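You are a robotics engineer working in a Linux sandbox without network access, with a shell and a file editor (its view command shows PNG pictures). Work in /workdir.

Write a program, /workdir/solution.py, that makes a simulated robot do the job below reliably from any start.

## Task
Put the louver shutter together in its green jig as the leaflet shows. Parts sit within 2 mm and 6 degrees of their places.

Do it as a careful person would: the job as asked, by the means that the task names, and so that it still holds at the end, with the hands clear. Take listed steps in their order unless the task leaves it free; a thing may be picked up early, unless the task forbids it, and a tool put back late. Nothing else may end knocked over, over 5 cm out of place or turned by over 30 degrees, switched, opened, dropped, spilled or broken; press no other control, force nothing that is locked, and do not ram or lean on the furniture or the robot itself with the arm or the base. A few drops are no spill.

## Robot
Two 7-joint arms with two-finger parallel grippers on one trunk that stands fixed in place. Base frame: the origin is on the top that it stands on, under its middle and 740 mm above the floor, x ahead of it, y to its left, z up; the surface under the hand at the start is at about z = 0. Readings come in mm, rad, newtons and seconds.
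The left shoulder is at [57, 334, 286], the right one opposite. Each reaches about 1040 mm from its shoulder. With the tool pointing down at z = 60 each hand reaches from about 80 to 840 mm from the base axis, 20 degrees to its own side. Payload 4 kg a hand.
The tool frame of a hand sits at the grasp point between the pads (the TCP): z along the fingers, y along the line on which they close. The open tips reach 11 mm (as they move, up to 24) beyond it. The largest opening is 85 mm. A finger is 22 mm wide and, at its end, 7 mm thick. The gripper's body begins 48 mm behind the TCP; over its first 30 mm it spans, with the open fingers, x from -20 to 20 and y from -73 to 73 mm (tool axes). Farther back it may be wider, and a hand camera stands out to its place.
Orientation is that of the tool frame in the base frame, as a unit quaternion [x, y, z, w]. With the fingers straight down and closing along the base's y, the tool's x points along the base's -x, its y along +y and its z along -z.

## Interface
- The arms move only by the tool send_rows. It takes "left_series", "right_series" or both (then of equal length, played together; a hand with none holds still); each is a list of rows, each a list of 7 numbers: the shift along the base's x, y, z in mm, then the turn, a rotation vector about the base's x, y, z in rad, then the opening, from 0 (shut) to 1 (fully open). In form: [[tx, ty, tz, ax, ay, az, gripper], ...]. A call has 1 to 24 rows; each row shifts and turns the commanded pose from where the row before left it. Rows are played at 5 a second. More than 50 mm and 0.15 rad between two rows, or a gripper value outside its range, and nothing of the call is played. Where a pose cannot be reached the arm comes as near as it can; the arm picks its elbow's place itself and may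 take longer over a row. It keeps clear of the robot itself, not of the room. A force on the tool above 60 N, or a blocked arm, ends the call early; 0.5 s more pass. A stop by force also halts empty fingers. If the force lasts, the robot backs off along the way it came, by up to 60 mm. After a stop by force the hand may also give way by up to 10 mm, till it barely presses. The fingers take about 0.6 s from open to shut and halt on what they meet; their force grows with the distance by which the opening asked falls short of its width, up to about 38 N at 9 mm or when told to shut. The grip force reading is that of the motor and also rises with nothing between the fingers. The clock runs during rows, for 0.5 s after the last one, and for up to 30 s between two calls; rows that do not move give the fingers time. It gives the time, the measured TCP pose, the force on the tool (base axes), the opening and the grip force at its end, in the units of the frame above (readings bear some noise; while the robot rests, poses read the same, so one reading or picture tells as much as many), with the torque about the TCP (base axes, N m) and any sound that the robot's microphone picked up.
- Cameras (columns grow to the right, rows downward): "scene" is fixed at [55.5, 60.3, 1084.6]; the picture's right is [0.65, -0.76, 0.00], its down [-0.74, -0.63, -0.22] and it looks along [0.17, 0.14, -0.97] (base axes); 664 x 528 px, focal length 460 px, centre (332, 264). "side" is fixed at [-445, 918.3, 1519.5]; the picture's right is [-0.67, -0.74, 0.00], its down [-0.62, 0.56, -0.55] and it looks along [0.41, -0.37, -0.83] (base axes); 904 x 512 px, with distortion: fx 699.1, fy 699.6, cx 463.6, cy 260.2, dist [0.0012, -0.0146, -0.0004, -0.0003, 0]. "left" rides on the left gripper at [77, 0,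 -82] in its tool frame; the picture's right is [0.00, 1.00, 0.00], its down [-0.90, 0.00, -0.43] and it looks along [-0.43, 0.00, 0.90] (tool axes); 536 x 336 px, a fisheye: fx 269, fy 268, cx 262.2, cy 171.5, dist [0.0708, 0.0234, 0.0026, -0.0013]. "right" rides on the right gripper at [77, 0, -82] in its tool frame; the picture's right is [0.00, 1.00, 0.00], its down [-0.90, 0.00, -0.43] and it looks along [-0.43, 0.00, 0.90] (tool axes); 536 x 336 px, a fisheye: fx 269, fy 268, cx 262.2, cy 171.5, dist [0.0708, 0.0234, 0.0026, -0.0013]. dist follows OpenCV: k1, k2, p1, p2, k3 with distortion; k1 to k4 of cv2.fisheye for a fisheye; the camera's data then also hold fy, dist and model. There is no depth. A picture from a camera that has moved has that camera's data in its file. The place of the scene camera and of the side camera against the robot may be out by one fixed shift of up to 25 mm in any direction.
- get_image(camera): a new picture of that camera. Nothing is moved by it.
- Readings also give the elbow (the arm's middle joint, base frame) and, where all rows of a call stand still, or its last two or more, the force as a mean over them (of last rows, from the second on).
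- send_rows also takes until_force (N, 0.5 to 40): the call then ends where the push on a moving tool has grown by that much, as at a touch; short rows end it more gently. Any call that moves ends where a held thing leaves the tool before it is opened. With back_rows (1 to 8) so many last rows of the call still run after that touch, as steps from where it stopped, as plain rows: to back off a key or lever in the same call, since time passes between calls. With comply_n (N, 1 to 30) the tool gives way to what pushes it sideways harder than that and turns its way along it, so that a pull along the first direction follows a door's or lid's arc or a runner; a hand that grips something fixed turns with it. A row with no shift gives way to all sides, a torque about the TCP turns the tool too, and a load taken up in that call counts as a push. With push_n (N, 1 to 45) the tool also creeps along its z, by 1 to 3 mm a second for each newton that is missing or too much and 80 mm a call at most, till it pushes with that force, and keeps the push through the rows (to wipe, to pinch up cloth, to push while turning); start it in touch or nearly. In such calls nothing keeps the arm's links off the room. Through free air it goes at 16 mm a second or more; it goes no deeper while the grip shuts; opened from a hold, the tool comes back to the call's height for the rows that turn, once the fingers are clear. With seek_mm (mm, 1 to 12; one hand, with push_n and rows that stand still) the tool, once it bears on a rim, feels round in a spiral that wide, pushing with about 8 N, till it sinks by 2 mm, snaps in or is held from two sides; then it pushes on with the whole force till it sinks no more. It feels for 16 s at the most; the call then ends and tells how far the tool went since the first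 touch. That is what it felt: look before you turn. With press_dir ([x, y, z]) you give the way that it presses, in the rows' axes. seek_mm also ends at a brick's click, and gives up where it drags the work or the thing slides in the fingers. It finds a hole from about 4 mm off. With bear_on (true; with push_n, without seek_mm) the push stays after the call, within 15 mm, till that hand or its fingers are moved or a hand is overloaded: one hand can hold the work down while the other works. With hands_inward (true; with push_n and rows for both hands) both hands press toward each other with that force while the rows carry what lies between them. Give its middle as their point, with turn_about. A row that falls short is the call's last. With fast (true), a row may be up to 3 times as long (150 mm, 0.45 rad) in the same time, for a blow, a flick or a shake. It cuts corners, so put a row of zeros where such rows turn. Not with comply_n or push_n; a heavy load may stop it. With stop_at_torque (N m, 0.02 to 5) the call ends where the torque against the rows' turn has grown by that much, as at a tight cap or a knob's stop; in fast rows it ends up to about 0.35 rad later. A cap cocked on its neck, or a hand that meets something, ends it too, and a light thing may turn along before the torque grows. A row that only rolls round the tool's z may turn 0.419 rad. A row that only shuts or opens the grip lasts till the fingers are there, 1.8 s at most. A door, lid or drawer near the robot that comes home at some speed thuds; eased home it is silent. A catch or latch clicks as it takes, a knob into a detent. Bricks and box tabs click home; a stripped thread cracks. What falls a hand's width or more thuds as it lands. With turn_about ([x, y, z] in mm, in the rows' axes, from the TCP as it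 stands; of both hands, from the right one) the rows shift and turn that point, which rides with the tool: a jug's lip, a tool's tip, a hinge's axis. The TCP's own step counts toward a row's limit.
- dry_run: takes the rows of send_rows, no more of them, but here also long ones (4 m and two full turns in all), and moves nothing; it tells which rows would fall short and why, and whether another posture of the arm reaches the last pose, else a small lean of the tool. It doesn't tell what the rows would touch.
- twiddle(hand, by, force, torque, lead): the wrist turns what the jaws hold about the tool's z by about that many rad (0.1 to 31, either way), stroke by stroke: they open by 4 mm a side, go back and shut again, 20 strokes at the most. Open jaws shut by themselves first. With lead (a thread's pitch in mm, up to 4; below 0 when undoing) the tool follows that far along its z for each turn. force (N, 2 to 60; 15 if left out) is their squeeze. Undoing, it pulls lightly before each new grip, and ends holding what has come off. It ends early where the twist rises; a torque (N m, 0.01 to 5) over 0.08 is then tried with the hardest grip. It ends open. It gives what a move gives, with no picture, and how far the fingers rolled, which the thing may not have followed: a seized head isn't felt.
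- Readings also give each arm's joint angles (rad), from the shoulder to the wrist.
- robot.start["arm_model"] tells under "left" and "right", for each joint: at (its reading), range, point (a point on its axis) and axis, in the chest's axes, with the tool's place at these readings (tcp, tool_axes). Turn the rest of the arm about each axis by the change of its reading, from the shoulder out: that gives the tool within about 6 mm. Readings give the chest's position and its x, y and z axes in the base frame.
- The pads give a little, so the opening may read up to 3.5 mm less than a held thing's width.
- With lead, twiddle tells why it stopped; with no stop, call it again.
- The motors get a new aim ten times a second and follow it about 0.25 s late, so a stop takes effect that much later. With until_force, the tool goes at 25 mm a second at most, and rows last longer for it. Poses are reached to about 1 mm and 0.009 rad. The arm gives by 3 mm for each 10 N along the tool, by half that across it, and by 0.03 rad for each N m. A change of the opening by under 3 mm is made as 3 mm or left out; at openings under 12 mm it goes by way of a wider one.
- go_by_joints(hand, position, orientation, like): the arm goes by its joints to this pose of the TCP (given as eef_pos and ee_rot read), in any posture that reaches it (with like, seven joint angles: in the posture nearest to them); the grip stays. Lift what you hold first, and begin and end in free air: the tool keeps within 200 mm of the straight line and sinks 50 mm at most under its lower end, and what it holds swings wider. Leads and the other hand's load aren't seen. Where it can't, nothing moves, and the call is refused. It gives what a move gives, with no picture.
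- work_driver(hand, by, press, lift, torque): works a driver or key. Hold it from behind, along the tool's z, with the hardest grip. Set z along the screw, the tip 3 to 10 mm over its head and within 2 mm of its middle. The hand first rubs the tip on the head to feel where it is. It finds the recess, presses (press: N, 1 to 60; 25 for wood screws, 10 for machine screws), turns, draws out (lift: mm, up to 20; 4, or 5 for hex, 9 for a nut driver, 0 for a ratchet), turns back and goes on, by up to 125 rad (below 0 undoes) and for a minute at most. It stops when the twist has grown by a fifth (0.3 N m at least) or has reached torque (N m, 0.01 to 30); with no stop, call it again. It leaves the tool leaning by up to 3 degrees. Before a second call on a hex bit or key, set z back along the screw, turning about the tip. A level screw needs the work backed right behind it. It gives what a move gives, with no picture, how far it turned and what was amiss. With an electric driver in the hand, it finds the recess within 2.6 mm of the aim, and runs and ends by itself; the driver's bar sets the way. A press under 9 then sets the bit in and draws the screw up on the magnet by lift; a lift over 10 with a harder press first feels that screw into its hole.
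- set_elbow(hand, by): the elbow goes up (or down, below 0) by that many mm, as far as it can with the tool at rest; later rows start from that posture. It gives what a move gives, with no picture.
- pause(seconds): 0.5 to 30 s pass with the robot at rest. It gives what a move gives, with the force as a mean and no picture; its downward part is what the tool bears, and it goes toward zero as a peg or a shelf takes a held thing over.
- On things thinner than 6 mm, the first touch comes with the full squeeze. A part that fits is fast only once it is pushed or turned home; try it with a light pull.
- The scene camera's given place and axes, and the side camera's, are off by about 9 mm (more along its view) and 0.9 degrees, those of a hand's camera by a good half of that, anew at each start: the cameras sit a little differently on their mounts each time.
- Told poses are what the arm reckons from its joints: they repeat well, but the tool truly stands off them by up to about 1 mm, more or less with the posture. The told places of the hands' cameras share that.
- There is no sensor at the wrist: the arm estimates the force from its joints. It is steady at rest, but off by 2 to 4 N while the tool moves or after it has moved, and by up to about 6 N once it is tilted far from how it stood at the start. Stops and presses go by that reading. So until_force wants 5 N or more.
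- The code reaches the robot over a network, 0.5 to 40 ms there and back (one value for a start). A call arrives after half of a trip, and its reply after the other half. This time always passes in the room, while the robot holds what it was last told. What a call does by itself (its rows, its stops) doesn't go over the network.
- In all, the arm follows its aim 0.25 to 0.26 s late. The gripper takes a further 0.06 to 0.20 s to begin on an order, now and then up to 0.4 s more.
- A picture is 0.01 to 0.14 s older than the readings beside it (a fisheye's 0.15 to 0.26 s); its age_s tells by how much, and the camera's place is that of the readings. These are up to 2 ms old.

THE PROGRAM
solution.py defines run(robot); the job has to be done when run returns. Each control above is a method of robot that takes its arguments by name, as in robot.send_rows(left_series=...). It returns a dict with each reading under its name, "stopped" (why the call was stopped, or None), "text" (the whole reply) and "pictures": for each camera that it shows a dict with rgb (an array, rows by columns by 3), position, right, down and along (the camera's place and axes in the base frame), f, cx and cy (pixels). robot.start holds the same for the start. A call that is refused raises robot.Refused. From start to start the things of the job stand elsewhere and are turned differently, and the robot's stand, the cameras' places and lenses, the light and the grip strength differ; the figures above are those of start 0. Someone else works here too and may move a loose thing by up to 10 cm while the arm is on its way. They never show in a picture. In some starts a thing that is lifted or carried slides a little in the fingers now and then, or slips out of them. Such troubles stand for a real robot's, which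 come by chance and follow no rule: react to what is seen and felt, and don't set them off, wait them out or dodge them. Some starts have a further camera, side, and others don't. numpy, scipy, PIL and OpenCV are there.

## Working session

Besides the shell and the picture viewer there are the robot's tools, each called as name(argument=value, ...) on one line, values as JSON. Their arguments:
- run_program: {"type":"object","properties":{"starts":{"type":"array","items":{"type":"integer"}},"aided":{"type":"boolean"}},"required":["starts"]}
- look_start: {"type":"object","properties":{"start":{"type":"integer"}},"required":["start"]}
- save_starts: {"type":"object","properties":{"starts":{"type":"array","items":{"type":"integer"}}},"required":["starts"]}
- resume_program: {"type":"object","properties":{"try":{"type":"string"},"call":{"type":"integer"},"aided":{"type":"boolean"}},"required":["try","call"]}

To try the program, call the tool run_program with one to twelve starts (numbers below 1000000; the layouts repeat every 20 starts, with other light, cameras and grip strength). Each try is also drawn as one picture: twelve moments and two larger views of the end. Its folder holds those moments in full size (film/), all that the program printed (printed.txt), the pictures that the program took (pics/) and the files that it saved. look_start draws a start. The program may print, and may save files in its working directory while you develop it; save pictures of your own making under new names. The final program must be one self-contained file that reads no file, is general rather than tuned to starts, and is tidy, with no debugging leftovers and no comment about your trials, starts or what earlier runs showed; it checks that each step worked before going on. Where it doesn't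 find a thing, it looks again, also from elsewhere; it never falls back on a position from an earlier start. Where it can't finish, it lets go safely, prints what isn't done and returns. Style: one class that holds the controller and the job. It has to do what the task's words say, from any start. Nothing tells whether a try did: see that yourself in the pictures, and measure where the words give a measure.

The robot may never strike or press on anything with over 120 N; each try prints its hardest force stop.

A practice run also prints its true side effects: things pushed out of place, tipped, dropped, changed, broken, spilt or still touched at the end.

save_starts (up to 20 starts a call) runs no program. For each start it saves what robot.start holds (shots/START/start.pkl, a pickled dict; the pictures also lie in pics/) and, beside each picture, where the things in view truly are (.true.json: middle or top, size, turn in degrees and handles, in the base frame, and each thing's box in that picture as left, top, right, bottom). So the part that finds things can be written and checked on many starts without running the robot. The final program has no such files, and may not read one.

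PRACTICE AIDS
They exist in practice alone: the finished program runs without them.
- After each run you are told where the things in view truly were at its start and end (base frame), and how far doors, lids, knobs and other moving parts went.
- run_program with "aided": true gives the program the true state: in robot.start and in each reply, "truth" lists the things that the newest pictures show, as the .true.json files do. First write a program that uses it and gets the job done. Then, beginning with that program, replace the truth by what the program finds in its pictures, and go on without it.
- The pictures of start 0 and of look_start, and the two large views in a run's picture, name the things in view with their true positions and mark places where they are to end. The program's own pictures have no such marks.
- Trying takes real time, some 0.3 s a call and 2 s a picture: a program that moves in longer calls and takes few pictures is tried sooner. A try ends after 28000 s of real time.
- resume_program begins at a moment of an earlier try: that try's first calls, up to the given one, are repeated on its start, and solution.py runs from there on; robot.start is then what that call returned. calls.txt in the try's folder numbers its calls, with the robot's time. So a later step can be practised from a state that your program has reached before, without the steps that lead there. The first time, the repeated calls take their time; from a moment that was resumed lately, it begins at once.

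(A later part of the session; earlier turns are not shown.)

```bash
cd /workdir; cat src/c_detect.py
```

```text
# ---------------------------------------------------------------- finding things

CELL, VOXEL = 2.0, 3.0
COLOURS = {**dict.fromkeys(("hinge stile", "plain stile", "rail", "cover"), "red"),
           **dict.fromkeys(("slat", "rack", "peg block"), "tan"), "peg": "dark"}


def around(centre):
    return [(middle - 250, middle + 250) for middle in centre[:2]]


def log_colours(view):
    logs = np.log(cv2.GaussianBlur(view.rgb, (0, 0), 0.7) + 6)
    return np.dstack([logs[..., 0] - logs[..., 1], logs[..., 2] - logs[..., 1], logs.mean(2)])


def table_colour(views):
    """The grey table's colour in the pictures of one camera."""
    colours = np.concatenate([log_colours(view)[view.clear > 0.99][::7] for view in views])
    grey = (np.abs(colours[:, :2] - [0.04, -0.06]) < 0.15).all(1) & (colours[:, 2] > np.log(70))
    return np.median(colours[grey], axis=0)


def colour_mask(view, colour):
    """How surely each pixel has the named colour, from 0 to 1."""
    red, blue, light = np.moveaxis(log_colours(view) - view.mount.table, 2, 0)
    margins = {"green": (-red - 0.08, -red - blue - 0.15),
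               "red": (red - 0.18, red + 0.7 * blue - 0.09),
               "tan": (-blue - 0.15, 0.05 - red - 0.7 * blue, red + 0.02),
               "dark": ((-light - 0.62) / 4, red + 0.04, 0.25 - red)}[colour]
    return np.clip(0.5 + np.min(margins, axis=0) / 0.08, 0, 1).astype(np.float32)


def overhead(views, colour, heights, area):
    """A map of the table: how surely the views agree on that colour at all the heights."""
    grid = np.stack(np.meshgrid(*[np.arange(*span, CELL) for span in area], indexing="ij"), -1)
    masks = [np.dstack([colour_mask(view, colour) * view.clear, view.clear]) for view in views]
    layers = []
    for height in heights:
        points = np.dstack([grid, np.full(grid.shape[:2], height)])
        total = np.zeros(grid.shape)
        for view, mask in zip(views, masks):
            nearness = 300 ** 2 / ((points - camera(view)[:3, 3]) ** 2).sum(2, keepdims=True)
            total += sample(mask, project(view, points)) * nearness ** 2
        layers.append(total[..., 0] / (total[..., 1] + 0.002))
    return np.min(layers, axis=0).astype(np.float32) ** 2


def find_patches(chart, area, outline, border, least):
    """Planar poses at which the outline's boxes stand out in a map, the clearest first."""
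    middles, halves = outline.mean(1)[:, :2], (outline[:, 1] - outline[:, 0])[:, :2] / 2
    extent = np.abs(outline[..., :2]).max((0, 1))
    reach = int((np.linalg.norm(extent) + border) / CELL) + 1
    grid = np.stack(np.mgrid[-reach:reach + 1, -reach:reach + 1], -1) * CELL
    best, best_yaw = np.zeros_like(chart), np.zeros_like(chart)
    for yaw in np.arange(0, 180, max(2.0, 250 / extent.max())):
        outside = (np.abs((grid @ spin(Z, yaw)[:2, :2])[:, :, None] - middles) - halves).max(3).min(2)
        inner = np.clip(0.5 - outside / CELL, 0, 1)
        around = np.clip(0.5 - (outside - border) / CELL, 0, 1) - inner
        score = cv2.filter2D(chart, -1, inner / inner.sum() - around / around.sum(),
                             borderType=cv2.BORDER_CONSTANT)
        best_yaw[score > best] = yaw
        best = np.maximum(best, score)
    peaks = np.argwhere((best == maximum_filter(best, int(extent.min() + 3) | 1)) & (best > least))
    return [shift(area[0][0] + i * CELL, area[1][0] + j * CELL) @ spin(Z, best_yaw[i, j])
            for i, j in sorted(peaks, key=lambda peak: -best[tuple(peak)])]


def footprint(colour, heights, outline, border, least, guesses):
    return Record(colour=colour, heights=heights, outline=np.array(outline), border=border,
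                  least=least, guesses=guesses)


RACK_PLACES = [shift(0, RACK_PITCH * k, 22) for k in range(-3, 4)]
FIXTURES = [
    footprint("tan", [31], [transform(place, SHAPES["slat"].boxes[0]) for place in RACK_PLACES], 11, 0.15,
              [("full rack", np.eye(4))]),
    footprint("tan", [15], [block(34, 160, 0, 0)], 10, 0.5, [("peg block", np.eye(4))]),
]
LOOSE_PARTS = [
    footprint("red", [8], [block(300, 34, 0, 0)], 10, 0.4,
              [("cover", shift(z=4.5))] + [(kind, shift(z=14) @ spin(Z, yaw))
                                           for kind in ("hinge stile", "plain stile") for yaw in (0, 180)]),
    footprint("red", [20], [block(190, 40, 0, 0)], 10, 0.4, [("rail", shift(z=14))]),
    footprint("dark", [8, 19, 30], [block(9, 9, 0, 0)], 6, 0.15, [("peg", shift(z=PEG_LENGTH / 2))]),
    footprint("dark", [5], [block(38, 9, 0, 0)], 5, 0.2, [("peg", shift(z=PEG_RADIUS) @ spin(Y, 90))]),
]


def resting(item, spread=8.0):
    """The unknown of a thing that can only slide and turn on its support."""
    return unknown(item, (spread, spread, 0.05), (0.01, 0.01, spread))


def recognise(views, area, footprints, kinds, known, least=0.6):
    """The things of these kinds in the area that the pictures confirm, apart from the known ones."""
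    found = []
    for mark in footprints:
        if not any(kind in kinds for kind, _ in mark.guesses):
            continue
        chart = overhead(views, mark.colour, mark.heights, area)
        for patch in find_patches(chart, area, mark.outline, mark.border, mark.least)[:12]:
            if clearance(patch[None, :3, 3] + mark.heights[0] * Z, solids(bodies(known + found))) < 2:
                continue
            guesses = [thing(kind, patch @ rest) for kind, rest in mark.guesses]
            for guess in guesses:
                near = nearest_views(views, guess)
                fit(near, [guess], known + found, [resting(guess)], (5, 3, 2))
                guess.evidence = evidence(near, guess, known + found)
            best = max(guesses, key=lambda guess: guess.evidence)
            if 0.5 < best.evidence < 0.72: print('   seen', best.kind, pv(best.pose), [float(round(g.evidence, 2)) for g in guesses])  #dbg
            if best.evidence > least:
                found.append(best)
    return found


def unexplained(views, kind, area, known):
    """Lumps of points over the area where the views agree on a colour that no known thing accounts for."""
    colour, scene = COLOURS[kind], solids(bodies(known))
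    same = solids(bodies([item for item in known if COLOURS.get(item.kind) == colour]))
    maps = []
    for view in views:
        eye, ends = camera(view)[:3, 3], sight_ends(view, 3)
        rays = ends.reshape(-1, 3)
        depth = entries(eye, rays, scene, 0.5).min(0, initial=1) * np.linalg.norm(rays - eye, axis=1)
        depth, novel = (cv2.resize(values.reshape(ends.shape[:2]).astype(np.float32), view.clear.shape[::-1])
                        for values in (depth, ~hidden(eye, rays, same, grow=1.5)))
        match = colour_mask(view, colour) * view.clear
        maps.append(np.dstack([view.clear, match, match * novel, depth]))
    grid = np.stack(np.meshgrid(*[np.arange(*span, VOXEL) for span in (*area, (2, 75))], indexing="ij"), -1)
    filled = np.zeros(grid.shape[:3], bool)
    for level in range(grid.shape[2]):
        points, votes, weighed = grid[:, :, level], 0, 1e-6
        for view, chart in zip(views, maps):
            values = sample(chart, project(view, points))
            distance = np.linalg.norm(points - camera(view)[:3, 3], axis=2, keepdims=True)
            vote = values[..., :3] * (distance < values[..., 3:])
            votes, weighed = votes + vote, weighed + vote * (300 / distance) ** 3
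        filled[..., level] = (votes[..., 1] > 1.8) & (votes[..., 2] > 1.2) & (weighed[..., 1] > 0.8 * weighed[..., 0])
    lumps = label(maximum_filter(filled, 3))[0][filled]
    return [grid[filled][lumps == n] for n, size in Counter(lumps).most_common() if size > 8]


def poses_in_lump(kind, lump, points):
    """Poses in which a part would lie along a lump; other points on the same line count too."""
    half = np.linalg.norm(long_axis(kind))
    radius = np.sort(SHAPES[kind].boxes[0, 1])[1] + 6
    for _ in range(3):
        middle = lump.mean(0)
        axis = np.linalg.svd(lump - middle, full_matrices=False)[2][0]
        along = (points - middle) @ axis
        inside = (np.linalg.norm(np.cross(points - middle, axis), axis=1) < radius) & (np.abs(along) < 1.6 * half)
        if inside.sum() < 8:
            return []
        lump = points[inside]
    first, last = np.percentile(along[inside], (0.5, 99.5))
    if not 0.5 * half < last - first < 2.3 * half + 15:
        return []
    frame, turns = shift(*middle), []
    across = unit(np.cross(Z + 1e-3 * X, axis))
    frame[:3, :3] = np.c_[axis, across, np.cross(axis, across)]
    for flip, roll in itertools.product((0, 180), range(0, 360, 30)):
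        turn = spin(Z, flip) @ spin(X, roll) @ spin(Y, 90 * (kind == "peg"))
        if not any(np.allclose(turn @ alike, earlier) for alike in PARTS[kind].alike for earlier in turns):
            turns.append(turn)
    return [frame @ shift((first + last) / 2) @ turn for turn in turns]


def find_stray(views, kind, area, known, hints):
    """A part of this kind that lies anyhow in the area or near one of the hinted poses; None without one."""
    scene, outline = solids(bodies(known) + [(UPRIGHT, TABLE)]), skin(SHAPES[kind].boxes, 5)

    def best_of(poses, view_count, reaches):
        guesses, distinct = [thing(kind, pose) for pose in poses], []
        for guess in guesses:
            near = nearest_views(views, guess, view_count)
            fit(near, [guess], known, [unknown(guess, 8, 12)], reaches)
            unsupported = max(abs(clearance(transform(guess.pose, outline), scene)) - 2.5, 0)
            guess.evidence = evidence(near, guess, known) - min(0.06 * unsupported, 0.25)
        for guess in sorted(guesses, key=lambda guess: -guess.evidence):
            if len(distinct) < 5 and all(max(gap(nearest_alike(guess, own.pose), own.pose)) > 8 for own in distinct):
                distinct.append(guess)
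        return distinct

    lumps = unexplained(views, kind, area, known)
    rough = best_of([pose for lump in lumps[:10] for pose in poses_in_lump(kind, lump, np.concatenate(lumps))],
                    3, (10, 6, 3))
    steps = [step * unit(long_axis(kind)) for step in range(-36, 37, 6) if abs(step) < long_axis(kind).max()]
    closer = best_of([guess.pose @ shift(*step) for guess in rough for step in steps] + hints, 3, (8, 4, 3))
    final = best_of([guess.pose for guess in closer], 6, (4, 3, 2, 2))
    print('  stray', kind, [len(l) for l in lumps[:10]], [(float(round(g.evidence, 2)), pv(g.pose)) for g in final[:2]])  #dbg
    return next((guess for guess in final if guess.evidence > 0.55), None)


def shown(view, item):
    """The share of the thing that lies in the clear part of the picture."""
    points = transform(item.pose, SHAPES[item.kind].edges[::4, :3])
    return sample(view.clear, project(view, points)[None]).mean()


def nearest_views(views, item, count=5):
    """The views that show most of the thing, from closest by."""
    def worth(view):
        return shown(view, item) / np.linalg.norm(camera(view)[:3, 3] - item.pose[:3, 3])
    return sorted(views, key=worth, reverse=True)[:count]


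def find_jig(views, area):
    """The jig, roughly placed, or None; its lettering tells the hinge side."""
    chart = overhead(views, "green", [JIG_HEIGHT], area)
    patches = find_patches(chart, area, SHAPES["jig"].boxes[:1], 30, 0.4)
    if not patches:
        return None

    def green_at_lettering(pose):
        strip = transform(pose, skin([box(-112, -96, -45, 45, 0, 0)], 4))
        return sample(chart, ((strip[None, :, :2] - np.array(area)[:, 0]) / CELL)[..., ::-1]).mean()
    return thing("jig", min((shift(z=JIG_HEIGHT) @ patches[0] @ spin(Z, yaw) for yaw in (0, 180)),
                            key=green_at_lettering))


def find_leaflet(views, jig):
    """The leaflet that stands somewhere behind the jig."""
    guesses = [thing("leaflet", shift(*jig.pose[:2, 3], 6) @ shift(x, y) @ spin(Z, yaw) @ spin(Y, LEAFLET_SLANT))
               for x, y, yaw in itertools.product(range(165, 270, 25), range(-100, 101, 25), (-3, 3))]
    for guess in guesses:
        fit(views, [guess], [jig], [unknown(guess, (20, 20, 0.1), (0.01, 0.01, 4))], (14, 7, 3))
        guess.evidence = evidence(views, guess, [jig])
    return max(guesses, key=lambda guess: guess.evidence)
```

```bash
cd /workdir; cat src/d_parts.py
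```

```text
# ---------------------------------------------------------------- the parts and their places

def grips_on(face, width, top, leans, offsets, depths, landmark=0, cost=0.0):
    """Grips across the y of a frame in the part, from above its z; each choice is listed best first.

    The landmark is the x of a feature that the camera has to see while the part is held.
    """
    grips = []
    for flip, lean, (a, along), (d, depth) in itertools.product((0, 180), leans, enumerate(offsets), enumerate(depths)):
        tips = shift(along, 0, top - depth + 11 * abs(np.sin(np.radians(lean))))
        tool = tips @ spin(Z, flip) @ DOWN @ spin(Y, lean) @ shift(z=-fingertip(width))
        marks = transform(inverse(tool @ CAMERA), np.array([[-landmark, 0, top], [landmark, 0, top]]))
        angles = np.degrees(np.arctan2(-marks[:, 0], marks[:, 2]))
        if not landmark or ((angles > -3) & (angles < 30)).any():
            grips.append(Record(tool=face @ tool, width=width, seats=face is UPRIGHT,
                                cost=cost + ((lean - leans[0]) / 20) ** 2 + 0.15 * a + 0.6 * d))
    return grips


def fallen_grips(rolls, width, top, depths):
    """Grips on a bar that has rolled over by one of these angles."""
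    return [grip for roll in rolls
            for grip in grips_on(spin(X, roll), width, top, (0, -14, 14), (0, -25, 25, -45, 45, -55, 55), depths)]


def peg_grips():
    """Grips at a peg's end, and for a lying one also across it or from end to end."""
    grips = grips_on(UPRIGHT, 9.7, 19, (0, -15, 15, -30, 30), (0, -4, 4), (17, 13))
    grips += grips_on(spin(Y, 90), 9.7, PEG_RADIUS, (0,), (0, -8, 8, -16, 16, -20, 20), (8,))
    for skew in (0, -10, 10, -20, 20, -30, 30):
        span = np.abs(spin(Z, skew)[0, :2]) @ (PEG_LENGTH, 7)
        grips += grips_on(spin(Y, 90) @ spin(Z, 90 + skew), span, PEG_RADIUS, (0,), (0, -3, 3, -7, 7), (8,), cost=4)
    return grips


def part(grips, alike, rests, entry, stages=(), shortfalls=(0,), hover=10):
    """How a kind of part is handled; it is seated down its own z.

    alike: turns that leave it unchanged; rests: poses in which it is put on the table; entry:
    height over its place where it begins to engage; stages: see `insert`; shortfalls: heights
    over its place at which it may be let go; hover: height over the entry for the last look.
    """
    return Record(grips=sorted(grips, key=lambda grip: grip.cost), alike=np.array(alike), rests=rests,
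                  entry=entry, stages=stages, shortfalls=shortfalls, hover=hover)


def bar_rests(width, height):
    return [shift(z=(width if roll % 180 else height) / 2) @ spin(X, roll) for roll in (0, 90, -90, 180)]


def stile(side):
    grips = grips_on(UPRIGHT, 34, 14, LEANS, (0, -15, 15, -30, 30, -45, 45), (22, 15, 9), 55)
    grips += fallen_grips((90, -90), 28, 17, (22, 12)) + fallen_grips((180,), 34, 14, (20, 10))
    return part(grips, [UPRIGHT], bar_rests(34, 28), 10, [(0, 1.8 * side, 0, 0, 6)])


UPRIGHT = np.eye(4)
WORST_PLAN = 50.0
TRAVEL_LEVELS = (48, 58, 70, 90, 125, 190, 280, 380)
MEETING_PLACES = np.array([shift(x, y, z) @ spin(Z, yaw) @ spin(X, roll) for x, y, z, yaw, roll in itertools.product(
    (270, 340, 410), range(-280, 281, 70), (85, 130, 220), (0, -30, 30), (0, -15, 15))])
LEANS = (0, -12, 12, -24, 24, -36, 36)
BOTH_WAYS = [UPRIGHT, spin(Z, 180)]
ANY_WAY = BOTH_WAYS + [spin(X, 180), spin(Y, 180)]
PARTS = {
    "hinge stile": stile(1),
    "plain stile": stile(-1),
    "rail": part(grips_on(UPRIGHT, 40, 14, LEANS, (0, -12, 12, -25, 25, -40, 40), (20, 14, 9), 84)
                 + fallen_grips((90,), 28, 20, (22, 12)) + fallen_grips((180,), 40, 14, (20, 10)),
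                 BOTH_WAYS, bar_rests(40, 28), 14, [(-2, 1.5, 4.5, 0, 13), (1.2, 1.5, 2.5, 0, 8)]),
    "cover": part(grips_on(UPRIGHT, 34, 4.5, LEANS, (-45, 45, -55, 55, -70, 70, -85, 85), (7,), 136)
                  + fallen_grips((90,), 9, 17, (18, 10)), ANY_WAY, bar_rests(34, 9)[:2], 13,
                  [(0, 0, 3, 0, 11), (0, 0, 1.5, 0, 7.5), (0, -2.3, 1, 1, 6.5), (0, 2.3, 1, -1, 6.5)], hover=8),
    "slat": part(grips_on(UPRIGHT, 5.6, 13, (-9, -14, -20, -26), (0,), (13, 10, 8))
                 + fallen_grips((90,), 26, 2.9, (4.8,)), ANY_WAY, bar_rests(5.85, 26)[:2], 31,
                 [(-3, -0.3, 6, 0, 28.5), (1.0, -0.3, 3, 0, 22)], (9, 14, 17, 20, 22), 16),
    "peg": part(peg_grips(), [spin(X, flip) @ spin(Z, yaw) for flip in (0, 180) for yaw in range(0, 360, 15)],
                [shift(z=19), shift(z=PEG_RADIUS) @ spin(Y, 90)], FRAME_HEIGHT - 3, (), (12,), 12),
}


def leaflet_places():
    """The places in the jig's frame, in the leaflet's order.

    Each names the earlier places that it has to match, with the points (x, y) where it meets them.
    """
    def place(name, kind, pose, *joints):
        return Record(name=name, kind=kind, pose=pose, joints=joints, item=None)

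    lengthwise, middle = spin(Z, -90), FRAME_HEIGHT / 2
    stiles = {x: place(kind, kind, shift(x, 0, middle) @ lengthwise)
              for kind, x in (("hinge stile", -PEG_X), ("plain stile", PEG_X))}
    rails = {y: place(f"rail {n}", "rail", shift(0, y, middle) @ spin(Z, 180 * (y < 0)),
                      *[(stiles[x], (x, y)) for x in stiles])
             for n, y in enumerate((PEG_Y, -PEG_Y), 1)}
    pegs = [place(f"peg {n}", "peg", shift(x, y, 3 + PEG_LENGTH / 2), (stiles[x], (x, y)), (rails[y], (x, y)))
            for n, (x, y) in enumerate(itertools.product(stiles, rails), 1)]
    slats = [place(f"slat {n}", "slat", shift(0, y, 16) @ spin(X, SLOT_SLANT),
                   *[(stiles[x], (0.85 * x, y)) for x in stiles])
             for n, y in enumerate(SLOT_PITCH * np.arange(3, -4, -1), 1)]
    covers = [place(f"cover {n}", "cover", shift(x, 0, FRAME_HEIGHT + 4.5) @ lengthwise,
                    *[(stiles[x], (x, y)) for y in rails])
              for n, x in enumerate((PEG_X, -PEG_X), 1)]
    return [*stiles.values(), *rails.values(), *pegs, *slats, *covers]


def matching_pose(place, jig):
    """Where the part has to go so as to meet the parts that are in already."""
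    if not place.joints:
        return jig.pose @ place.pose
    points, errors = [], []
    for other, point in place.joints:
        actual = inverse(jig.pose) @ nearest_alike(other.item, jig.pose @ other.pose)
        points.append(np.r_[point, FRAME_HEIGHT / 2])
        errors.append(transform(actual @ inverse(other.pose), points[-1]) - points[-1])
    span = points[1] - points[0]
    turn = np.cross(span, errors[1] - errors[0])[2] / (span @ span + 1)
    return jig.pose @ moved(place.pose, np.mean(errors, axis=0) * [1, 1, 0], turn * Z)


def nearest_alike(item, pose):
    """Of the poses that look the same as the item's own, the nearest to the given one."""
    return min((item.pose @ turn for turn in PARTS[item.kind].alike), key=lambda own: gap(own, pose)[1])


def misfit(item, pose, goal):
    """How far the ends of a part at this pose are from where they belong: to the side, and too high."""
    ends = np.outer((-1, 1), long_axis(item.kind))
    errors = min((transform(inverse(goal) @ pose @ turn, ends) - ends for turn in PARTS[item.kind].alike),
                 key=np.linalg.norm)
    return np.abs(errors[:, :2]).max(), errors[:, 2].max()


@functools.lru_cache(maxsize=64)
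def gripper_skin(opening):
    boxes = gripper_boxes(opening)
    return np.r_[skin(boxes[:4], 5.5), skin(boxes[4:], 16)]


def effort(hand, tools):
    """How awkward each of the tool poses is for the arm."""
    arm = posture(hand, tools)
    return np.where((arm.strain > 1) | (np.abs(arm.roll) > ROLL_LIMIT), np.inf,
                    4 * arm.strain ** 3 + (arm.roll / 150) ** 6)


def crowding(room):
    """The price of passing a thing at this distance."""
    return np.inf if room < -2.5 else 1.5 * max(2.5 - room, 0) ** 2 + 0.02 * max(8 - room, 0)


def stance_at(tool, width, play=5.0, way=None, cost=0.0, shortfall=0):
    """A tool pose at which the fingers shut on or open from a part; the tool comes and goes along `way`."""
    return Record(tool=tool, width=width, opening=width + 2 * play, cost=cost, shortfall=shortfall,
                  way=-tool[:3, 2] if way is None else way)


def best_stance(hand, tools, width, scene, shortfalls=(0,), bound=WORST_PLAN):
    """The best stance among equivalent tool poses; None if none costs less than the bound."""
    tools = tools[tools[:, 2, 2] < -0.55]
    tools = tools[(tools[:, 2, :3] @ gripper_skin(width + 4).T).min(1, initial=0) + tools[:, 2, 3] > -1]
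    if not len(tools):
        return None
    ways = unit(Z - tools[:, 2:3, 1] * tools[:, :3, 1])
    raised = tools.copy()
    raised[:, :3, 3] += 50 * ways
    best, efforts = None, np.maximum(effort(hand, tools), effort(hand, raised))
    for n, shortfall, play in itertools.product(np.argsort(efforts), shortfalls, (5, 3.5, 2)):
        cost = efforts[n] + 0.08 * (shortfall - shortfalls[0]) + 0.15 * (5 - play) ** 2
        for rise in (0, 20, 50):
            if cost < bound:
                pose = moved(tools[n], (shortfall + rise) * ways[n])
                cost += crowding(clearance(transform(pose, gripper_skin(width + 2 * play)), scene, 8))
        if cost < bound:
            best, bound = stance_at(tools[n], width, play, ways[n], cost, shortfall), cost
    return best


def hands_gap(first, second):
    """The least distance between two open grippers, each given as a stance."""
    return min(clearance(transform(one.tool, gripper_skin(one.opening)),
                         solids([(two.tool, gripper_boxes(two.opening))]))
               for one, two in ((first, second), (second, first)))


def meeting_poses(left, right):
    """Poses in the air for a part that the hands hold with these tools, given in its frame."""
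    up, across = -left[:3, 2] - right[:3, 2], right[:3, 2] - left[:3, 2]
    level = np.eye(4)
    level[:3, :3] = Rotation.align_vectors([Y, Z], [across, up + 0.01 * left[:3, 0]], [100, 1])[0].as_matrix()
    return MEETING_PLACES @ level


def courses(start, goal, points):
    """Ways from start to goal, as poses to pass, that keep the points above the table's clutter.

    The low and direct ones come first.
    """
    random, ways = np.random.default_rng(0), []
    for level, spread in itertools.product(TRAVEL_LEVELS, np.linspace(0, 1, 50)):
        ends = [moved(pose, max(level - transform(pose, points)[:, 2].min(), 0) * Z) for pose in (start, goal)]
        middle = [400, (start[1, 3] + goal[1, 3]) / 2, ends[0][2, 3] + 60]
        detour = [upright(moved(end, spread * random.random() * (random.normal(middle, (70, 120, 30)) - end[:3, 3]),
                                spread * random.normal(0, 0.7) * Z), spread * random.random()) for end in ends]
        ways.append((level + 250 * spread, [start, ends[0], *detour, ends[1], goal]))
    return [way for _, way in sorted(ways, key=lambda pair: pair[0])]
```

```bash
cd /workdir; sed -n 1,360p src/e_class.py
```

```text
# ---------------------------------------------------------------- the controller and the job

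TABLE_AREA = ((0, 780), (-660, 800))
SURVEY_HEIGHT = 320.0
SURVEY_STATIONS = ((480, 140, 250), (310, 10, 175), (480, 320, 120), (520, 470, 190), (360, 620, 260))
SWEEP_CHANGES = ((0, 0, 0), (-30, 60, -35), (20, -70, 35))
LOOK_HEIGHT = 56.0
SPOTS_COMPARED = 40
DETOUR_COST = 12.0
HANDOVER_COST = 14.0
HANDS_APART = 6.0
PRESS_FORCE = 32.0
ATTEMPTS = 8
USUAL_JOINTS = [0.0, 0.3, 0.0, 1.5, 0.0, 1.4]
MAX_ROWS = 24
FRAME_KINDS = ("hinge stile", "plain stile", "rail")


class ShutterAssembly:
    """Builds the shutter; a step that cannot be done raises RuntimeError."""

    def __init__(self, robot):
        self.robot = robot
        self.reading = robot.start
        self.opening = {hand: FULL_OPENING for hand in HANDS}
        self.mount = {hand: Record(pose=np.eye(4), table=None) for hand in HANDS}
        self.roll_sense = {hand: np.sign(np.dot(arm["axis"][6], arm["tool_axes"][2]))
                           for hand, arm in robot.start["arm_model"].items() if hand in HANDS}
        self.held = {hand: None for hand in HANDS}
        self.active = None
        self.sweeps = 0
        self.jig = None
        self.fixtures = []
        self.loose = []
        self.places = leaflet_places()

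    def seated(self):
        return [place.item for place in self.places if place.item]

    def things(self):
        return self.fixtures + self.seated() + self.loose

    # ------------------------------------------------------------ moving

    def tool(self, hand):
        pose = shift(*self.reading[hand + "_eef_pos"])
        pose[:3, :3] = Rotation.from_quat(self.reading[hand + "_ee_rot"]).as_matrix()
        return pose

    def rows(self, hand, poses):
        share = self.opening[hand] / FULL_OPENING
        return [[*offset(a, b).tolist(), share] for a, b in zip([self.tool(hand)] + poses, poses)]

    def follow(self, hand, poses, **options):
        """Play the poses; tells whether the tool arrived without a stop."""
        rows = self.rows(hand, poses)
        for first in range(0, len(rows), MAX_ROWS):
            series = rows[first:first + MAX_ROWS]
            self.reading = self.robot.send_rows(**{hand + "_series": series}, **options)
            distance, angle = gap(self.tool(hand), poses[first + len(series) - 1])
            if self.reading["stopped"] or distance > 8 or angle > 4:
                return False
        return True

    def arm_bodies(self, hand):
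        tool, elbow = self.tool(hand), np.array(self.reading[hand + "_elbow"])
        return [(tool, gripper_boxes(self.reading[hand + "_width"])), limb(shoulder(hand), elbow, 55),
                limb(elbow, transform(tool, -WRIST_TO_TCP * Z), 50)]

    def furniture(self, but=()):
        """All that stands still, except for some things."""
        room = bodies([item for item in self.things() if all(item is not own for own in but)])
        return room + [(UPRIGHT, np.r_[TRUNK, TABLE])]

    def obstacles(self, hand):
        """What this hand and its load have to keep clear of."""
        load = self.held[other(hand)]
        carried = [(self.tool(other(hand)) @ load.grip, SHAPES[load.kind].boxes)] if load else []
        return solids(self.furniture() + self.arm_bodies(other(hand)) + carried)

    def within_reach(self, hand, path):
        """Whether the arm can follow the path from where it is."""
        arm = posture(hand, [self.tool(hand)] + path)
        rolls = np.unwrap(arm.roll, period=360)
        joint = self.roll_sense[hand] * np.degrees(self.reading[hand + "_joint angles"][6])
        rolls += 360 * round((joint - rolls[0]) / 360)
        return (np.abs(rolls).max() <= max(ROLL_LIMIT, abs(rolls[0])) + 10
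                and arm.strain.max() < max(1, arm.strain[0]) + 0.1)

    def route(self, hand, goal):
        """A free path to the goal, as low and as direct as the room allows; None without one."""
        start, scene, load = self.tool(hand), self.obstacles(hand), self.held[hand]
        points, stride = gripper_skin(self.opening[hand]), 24.0 if load else 35.0
        if load:
            points = np.r_[points, transform(load.grip, skin(SHAPES[load.kind].boxes, 9))]
        ends = [(end, clearance(transform(end, points), scene) - 2) for end in (start, goal)]

        def free(pose):
            margin = min(14, *(room + 0.1 * gap(end, pose)[0] for end, room in ends))
            return clearance(transform(pose, points), scene, 15) > margin

        for course, long_way in itertools.product(courses(start, goal, points), (False, True)):
            path = []
            for leg, (first, last) in enumerate(zip(course, course[1:])):
                yaw = heading(first, last)
                if max(gap(first, last)) > 0.01:
                    path += blend(first, last, yaw - np.copysign(360, yaw) * (long_way and leg == 2), stride)
            if self.within_reach(hand, path) and all(map(free, path)):
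                return path or [goal]
        return None

    def travel(self, hand, goal):
        path = self.route(hand, goal)
        if path is None:
            raise RuntimeError(f"the {hand} hand has no free way to {goal[:3, 3].round()}")
        if not self.follow(hand, path):
            raise RuntimeError(f"the {hand} hand did not get through: {self.reading['stopped']}")
        droop = posture(hand, goal).elbow[0] - self.reading[hand + "_elbow"][2]
        if droop > 10:
            self.reading = self.robot.set_elbow(hand=hand, by=float(droop))
            print('  elbow', round(droop), np.degrees(self.reading[hand + '_joint angles']).round(), offset(goal, self.tool(hand)).round(2))  #dbg

    def rise(self, hand, height):
        """Take the tool straight up, and the arm out of a posture that leans backward."""
        self.slide(hand, max(height - self.tool(hand)[2, 3], 0) * Z, 25.0)
        joints = self.reading[hand + "_joint angles"]
        if joints[1] < 0:
            self.slide(hand, max(SURVEY_HEIGHT - self.tool(hand)[2, 3], 0) * Z, 25.0)
            self.reading = self.robot.go_by_joints(hand=hand, position=list(self.reading[hand + "_eef_pos"]),
                                                   orientation=list(self.reading[hand + "_ee_rot"]),
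                                                   like=USUAL_JOINTS + [joints[6]])
            print('  unflipped', np.degrees(self.reading[hand + '_joint angles']).round())  #dbg

    def park(self, hand):
        rest = shift(420, 580 * SIDE[hand], SURVEY_HEIGHT) @ spin(Z, 200 * SIDE[hand]) @ DOWN
        if gap(self.tool(hand), rest)[0] > 120:
            self.travel(hand, rest)

    def take_over(self, hand):
        self.park(other(hand))
        self.active = hand

    # ------------------------------------------------------------ looking

    def picture(self, hand):
        self.reading = self.robot.pause(seconds=0.5)
        picture = self.robot.get_image(camera=hand)["pictures"][hand]
        own = gripper_boxes(self.reading[hand + "_width"])[:-BOXES_BEHIND_CAMERA]
        screens = [(self.tool(hand), own), (np.eye(4), TRUNK)] + self.arm_bodies(other(hand))
        screens += bodies([item for item in self.fixtures if item.kind == "leaflet"])
        return make_view(picture, self.mount[hand], screens)

    def pictures_from(self, hand, poses):
        """A picture from each of the tool poses that the hand can get to."""
        views = []
        for pose in poses:
            if effort(hand, pose) < np.inf:
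                self.take_over(hand)
                if self.route(hand, pose):
                    self.travel(hand, pose)
                    views.append(self.picture(hand))
        return views

    def sweep(self):
        """Pictures of the whole table from both hands, each time from somewhat other places."""
        dx, dy, turn = SWEEP_CHANGES[self.sweeps % len(SWEEP_CHANGES)]
        self.sweeps += 1
        return [view for hand in HANDS for view in self.pictures_from(
            hand, [shift(x + dx, (y + dy) * SIDE[hand], SURVEY_HEIGHT) @ spin(Z, (yaw + turn) * SIDE[hand]) @ DOWN
                   for x, y, yaw in SURVEY_STATIONS])]

    def look_round(self, hand, centre):
        """Close pictures of a point on the table from three sides."""
        home = np.degrees(np.arctan2(*(shoulder(hand) - centre)[1::-1]))
        poses = []
        for turn, height in ((-110, 200), (0, 150), (110, 200)):
            choices = [shift(*centre[:2], height) @ spin(Z, home) @ spin(Y, lean) @ spin(Z, turn) @ DOWN
                       for lean in (0, -15, 15, -30, 30)]
            poses += [pose for pose in choices if effort(hand, pose) < 4][:1]
        return self.pictures_from(hand, poses)

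    def calibrate(self, views, reaches):
        """Fit the jig together with the true places of the cameras on the hands."""
        unknowns = [resting(self.jig, 20)] + [unknown(mount, 10, 1) for mount in self.mount.values()]
        for kind, stage in zip(("jig plate", "jig"), reaches):
            self.jig.kind = kind
            fit(views, [self.jig], self.things(), unknowns, stage)
            unknowns += [unknown(view.drift, 0.4, 0.06) for view in views]
            for view in views:
                mask_screens(view)

    def survey(self):
        """Find the jig, calibrate on it, and find all else on the table."""
        if self.jig: return  #dbg
        for hand in HANDS:
            self.rise(hand, SURVEY_HEIGHT)
        views = []
        for _ in SWEEP_CHANGES:
            views += self.sweep()
            for mount in self.mount.values():
                mount.table = table_colour([view for view in views if view.mount is mount])
            self.jig = find_jig(views, TABLE_AREA)
            if self.jig:
                break
        else:
            raise RuntimeError("the jig is not to be seen")
        self.calibrate(views, [(14, 9, 6), (4,)])
        leaflet = find_leaflet(views, self.jig)
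        self.fixtures = [self.jig, leaflet, thing("wall", shift(leaflet.pose[0, 3]))]
        for view in views:
            view.screens += bodies([leaflet])
            view.drift.pose = np.eye(4)
        for hand in HANDS[::-1]:
            views += self.look_round(hand, self.jig.pose[:3, 3])
        self.calibrate(views, [(10, 6, 4), (4, 3, 2, 2)])
        print('jig', pv(self.jig.pose), 'leaflet', pv(leaflet.pose), round(leaflet.evidence, 2), [pv(m.pose) for m in self.mount.values()])  #dbg
        self.take_stock(views, TABLE_AREA)
        if self.missing():
            self.take_stock(views + self.sweep(), TABLE_AREA)

    def missing(self):
        """The kinds of the parts that are still needed but have no known place, one for each."""
        needed = Counter(place.kind for place in self.places if not place.item)
        return needed - Counter(item.kind for item in self.loose + [*filter(None, self.held.values())])

    def take_stock(self, views, area, least=0.6):
        """Forget the loose parts that are gone from their places, and look for the missing ones."""
        for item in list(self.loose):
            near = [view for view in nearest_views(views, item) if shown(view, item) > 0.7]
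            if len(near) > 1:
                fit(near, [item], self.things(), [resting(item, 1.5)], (3, 2))
                if evidence(near, item, self.things()) < 0.5:
                    print('  gone', item.kind, pv(item.pose), round(evidence(near, item, self.things()), 2))  #dbg
                    self.loose.remove(item)
        unseen = {"rack", "peg block"} - {item.kind for item in self.fixtures}
        for item in recognise(views, area, FIXTURES, unseen | {"full " + kind for kind in unseen}, self.things()):
            if item.kind == "full rack":
                item.kind = "rack"
                self.loose += [thing("slat", item.pose @ place) for place in RACK_PLACES]
            self.fixtures.append(item)
        found = recognise(views, area, LOOSE_PARTS, self.missing(), self.things(), least)
        for item in sorted(found, key=lambda item: -item.evidence):
            print('  found', item.kind, pv(item.pose), round(item.evidence, 2), item.kind in self.missing())  #dbg
            if item.kind in self.missing():
                self.loose.append(item)

    def adopt_stray(self, views, area, place):
        """Look for a part that lies anyhow, and again from close by; one in an empty place counts as seated."""
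        goal, entry = matching_pose(place, self.jig), PARTS[place.kind].entry
        slope = np.degrees(entry / np.linalg.norm(long_axis(place.kind))) / 2
        hints = [goal @ shift(z=rise * entry) @ spin(Y, tilt * slope)
                 for rise, tilt in ((0, 0), (0.3, 0), (0.6, 0), (1, 0), (0.5, 1), (0.5, -1))]
        item = find_stray(views, place.kind, area, self.things(), hints)
        if item:
            centre = item.pose[:3, 3]
            views += self.look_round(self.active, centre) or self.look_round(other(self.active), centre)
            item = find_stray(views, place.kind, around(centre), self.things(), [item.pose])
        if not item:
            return
        print('  adopted', self.robot.true(item))  #dbg
        for empty in self.places:
            if empty.kind == item.kind and not empty.item:
                aside, height = misfit(item, item.pose, matching_pose(empty, self.jig))
                if aside < 3 and height < (PARTS["peg"].entry - 6 if item.kind == "peg" else 3):
                    empty.item = item
                    return self.confirm(self.active, empty) if item.kind == "peg" else None
        item.stray = True
        self.loose.append(item)

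    def search(self, centre, place):
        """Take stock round the point, and of the whole table if a part for the place is missing after that."""
        views, self.opening = [], dict.fromkeys(HANDS, FULL_OPENING)
        for hand, area in ((self.active, around(centre)), (other(self.active), around(centre)), (None, TABLE_AREA)):
            views += self.look_round(hand, centre) if hand else self.sweep()
            if len(views) > 1:
                self.take_stock(views, area, 0.72)
                if self.missing()[place.kind]:
                    self.adopt_stray(views, area, place)
                if not self.missing()[place.kind]:
                    return

    def measure(self, view, item, guesses, spread):
        """Fit a part and the frame in the jig to one view; tells how well the part is confirmed."""
        best_fit(view, spread, self.things(), guesses, (10, 6, 3))
        frame = [bar for bar in self.seated() if bar.kind in FRAME_KINDS and bar is not item]
        unknowns = [spread, unknown(view.drift, 0.5, 0.08)]
        unknowns += [unknown(bar, (0.4, 0.4, 0.05), (0.01, 0.01, 0.2)) for bar in frame]
        fit([view], [item, self.jig] + frame, self.things(), unknowns, (3, 2))
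        return evidence([view], item, self.things())

    # ------------------------------------------------------------ planning a grip

    def endings(self, place):
        """Each hand with each grip that can seat a part in the place, the cheapest first."""
        kind, goal = PARTS[place.kind], matching_pose(place, self.jig)
        scene = solids(self.furniture([item for item in self.loose if item.stray]))
        endings = []
        for hand, grip in itertools.product(HANDS, kind.grips):
            stance = grip.seats and best_stance(hand, goal @ kind.alike @ grip.tool, grip.width, scene, kind.shortfalls)
            if stance:
                endings.append(Record(hand=hand, grip=grip, cost=grip.cost + stance.cost))
        return sorted(endings, key=lambda ending: ending.cost)

    def any_grips(self, kind, cost):
        return [Record(hand=hand, grip=grip, cost=cost + grip.cost) for grip in PARTS[kind].grips for hand in HANDS]

    def picks(self, item, choices, bound=WORST_PLAN, improving=True):
        """Plans to pick the item up with one of the hands and grips, which come cheapest first."""
        scene, plans = solids(self.furniture([item])), []
        for choice in choices:
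            cost = choice.cost + 0.3 * (choice.hand != self.active)
            if choice.cost >= bound:
                break
            tools = item.pose @ PARTS[item.kind].alike @ choice.grip.tool
            stance = best_stance(choice.hand, tools, choice.grip.width, scene, bound=bound - cost)
            if stance:
                plans.append(Record(item=item, hand=choice.hand, stance=stance, cost=cost + stance.cost, meeting=None))
                bound = plans[-1].cost if improving else bound
        return sorted(plans, key=lambda plan: plan.cost)

    def meeting(self, item, stances):
        """The best pose in the air for a part that both hands hold, and its cost."""
        poses = meeting_poses(*(stances[hand].tool for hand in HANDS))
        costs = sum(effort(hand, poses @ stances[hand].tool) for hand in HANDS) + 0.01 * poses[:, 2, 3]
        scene, outline = solids(self.furniture([item])), skin(SHAPES[item.kind].boxes, 20)
        points = np.concatenate([outline] + [transform(s.tool, gripper_skin(s.opening + 20)) for s in stances.values()])
        best, bound = None, WORST_PLAN
        for n in np.argsort(costs):
            if costs[n] >= bound:
                break
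            beneath = transform(poses[n], outline) * [1, 1, 0] + 40 * Z
            cost = costs[n] + 0.15 * (40 - clearance(beneath, scene, 40))
            if cost < bound and clearance(transform(poses[n], points), scene) > 20:
                best, bound = poses[n], cost
        return best, bound

    def plan_handover(self, item, endings, bound):
        """The best way to pick the item up with one hand and pass it to the other; None without one."""
        takers = endings + [choice for choice in self.any_grips(item.kind, DETOUR_COST) if choice.grip.seats]
        pairs = [(plan.cost + taker.cost + HANDOVER_COST, plan, taker)
                 for plan in self.picks(item, self.any_grips(item.kind, 0), bound, improving=False)
                 for taker in takers if taker.hand != plan.hand]
        best, trials = None, 0
        for cost, plan, taker in sorted(pairs, key=lambda pair: pair[0])[:1500]:
            if cost + 3 > bound or trials > 40:
                break
            giver = stance_at(inverse(item.pose) @ plan.stance.tool, plan.stance.width)
            tools = PARTS[item.kind].alike @ taker.grip.tool
            for tool in tools[np.abs(np.abs(tools[:, :3, 1] @ giver.tool[:3, 1]) - 0.5) > 0.49]:
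                stances = {plan.hand: giver, taker.hand: stance_at(tool, taker.grip.width)}
                if hands_gap(*stances.values()) > HANDS_APART:
                    pose, extra = self.meeting(item, stances)
                    trials += 1
                    if pose is not None and cost + extra < bound:
                        bound = cost + extra
                        best = Record(**{**vars(plan), "cost": bound, "meeting": Record(pose=pose, stances=stances)})
        return best
```

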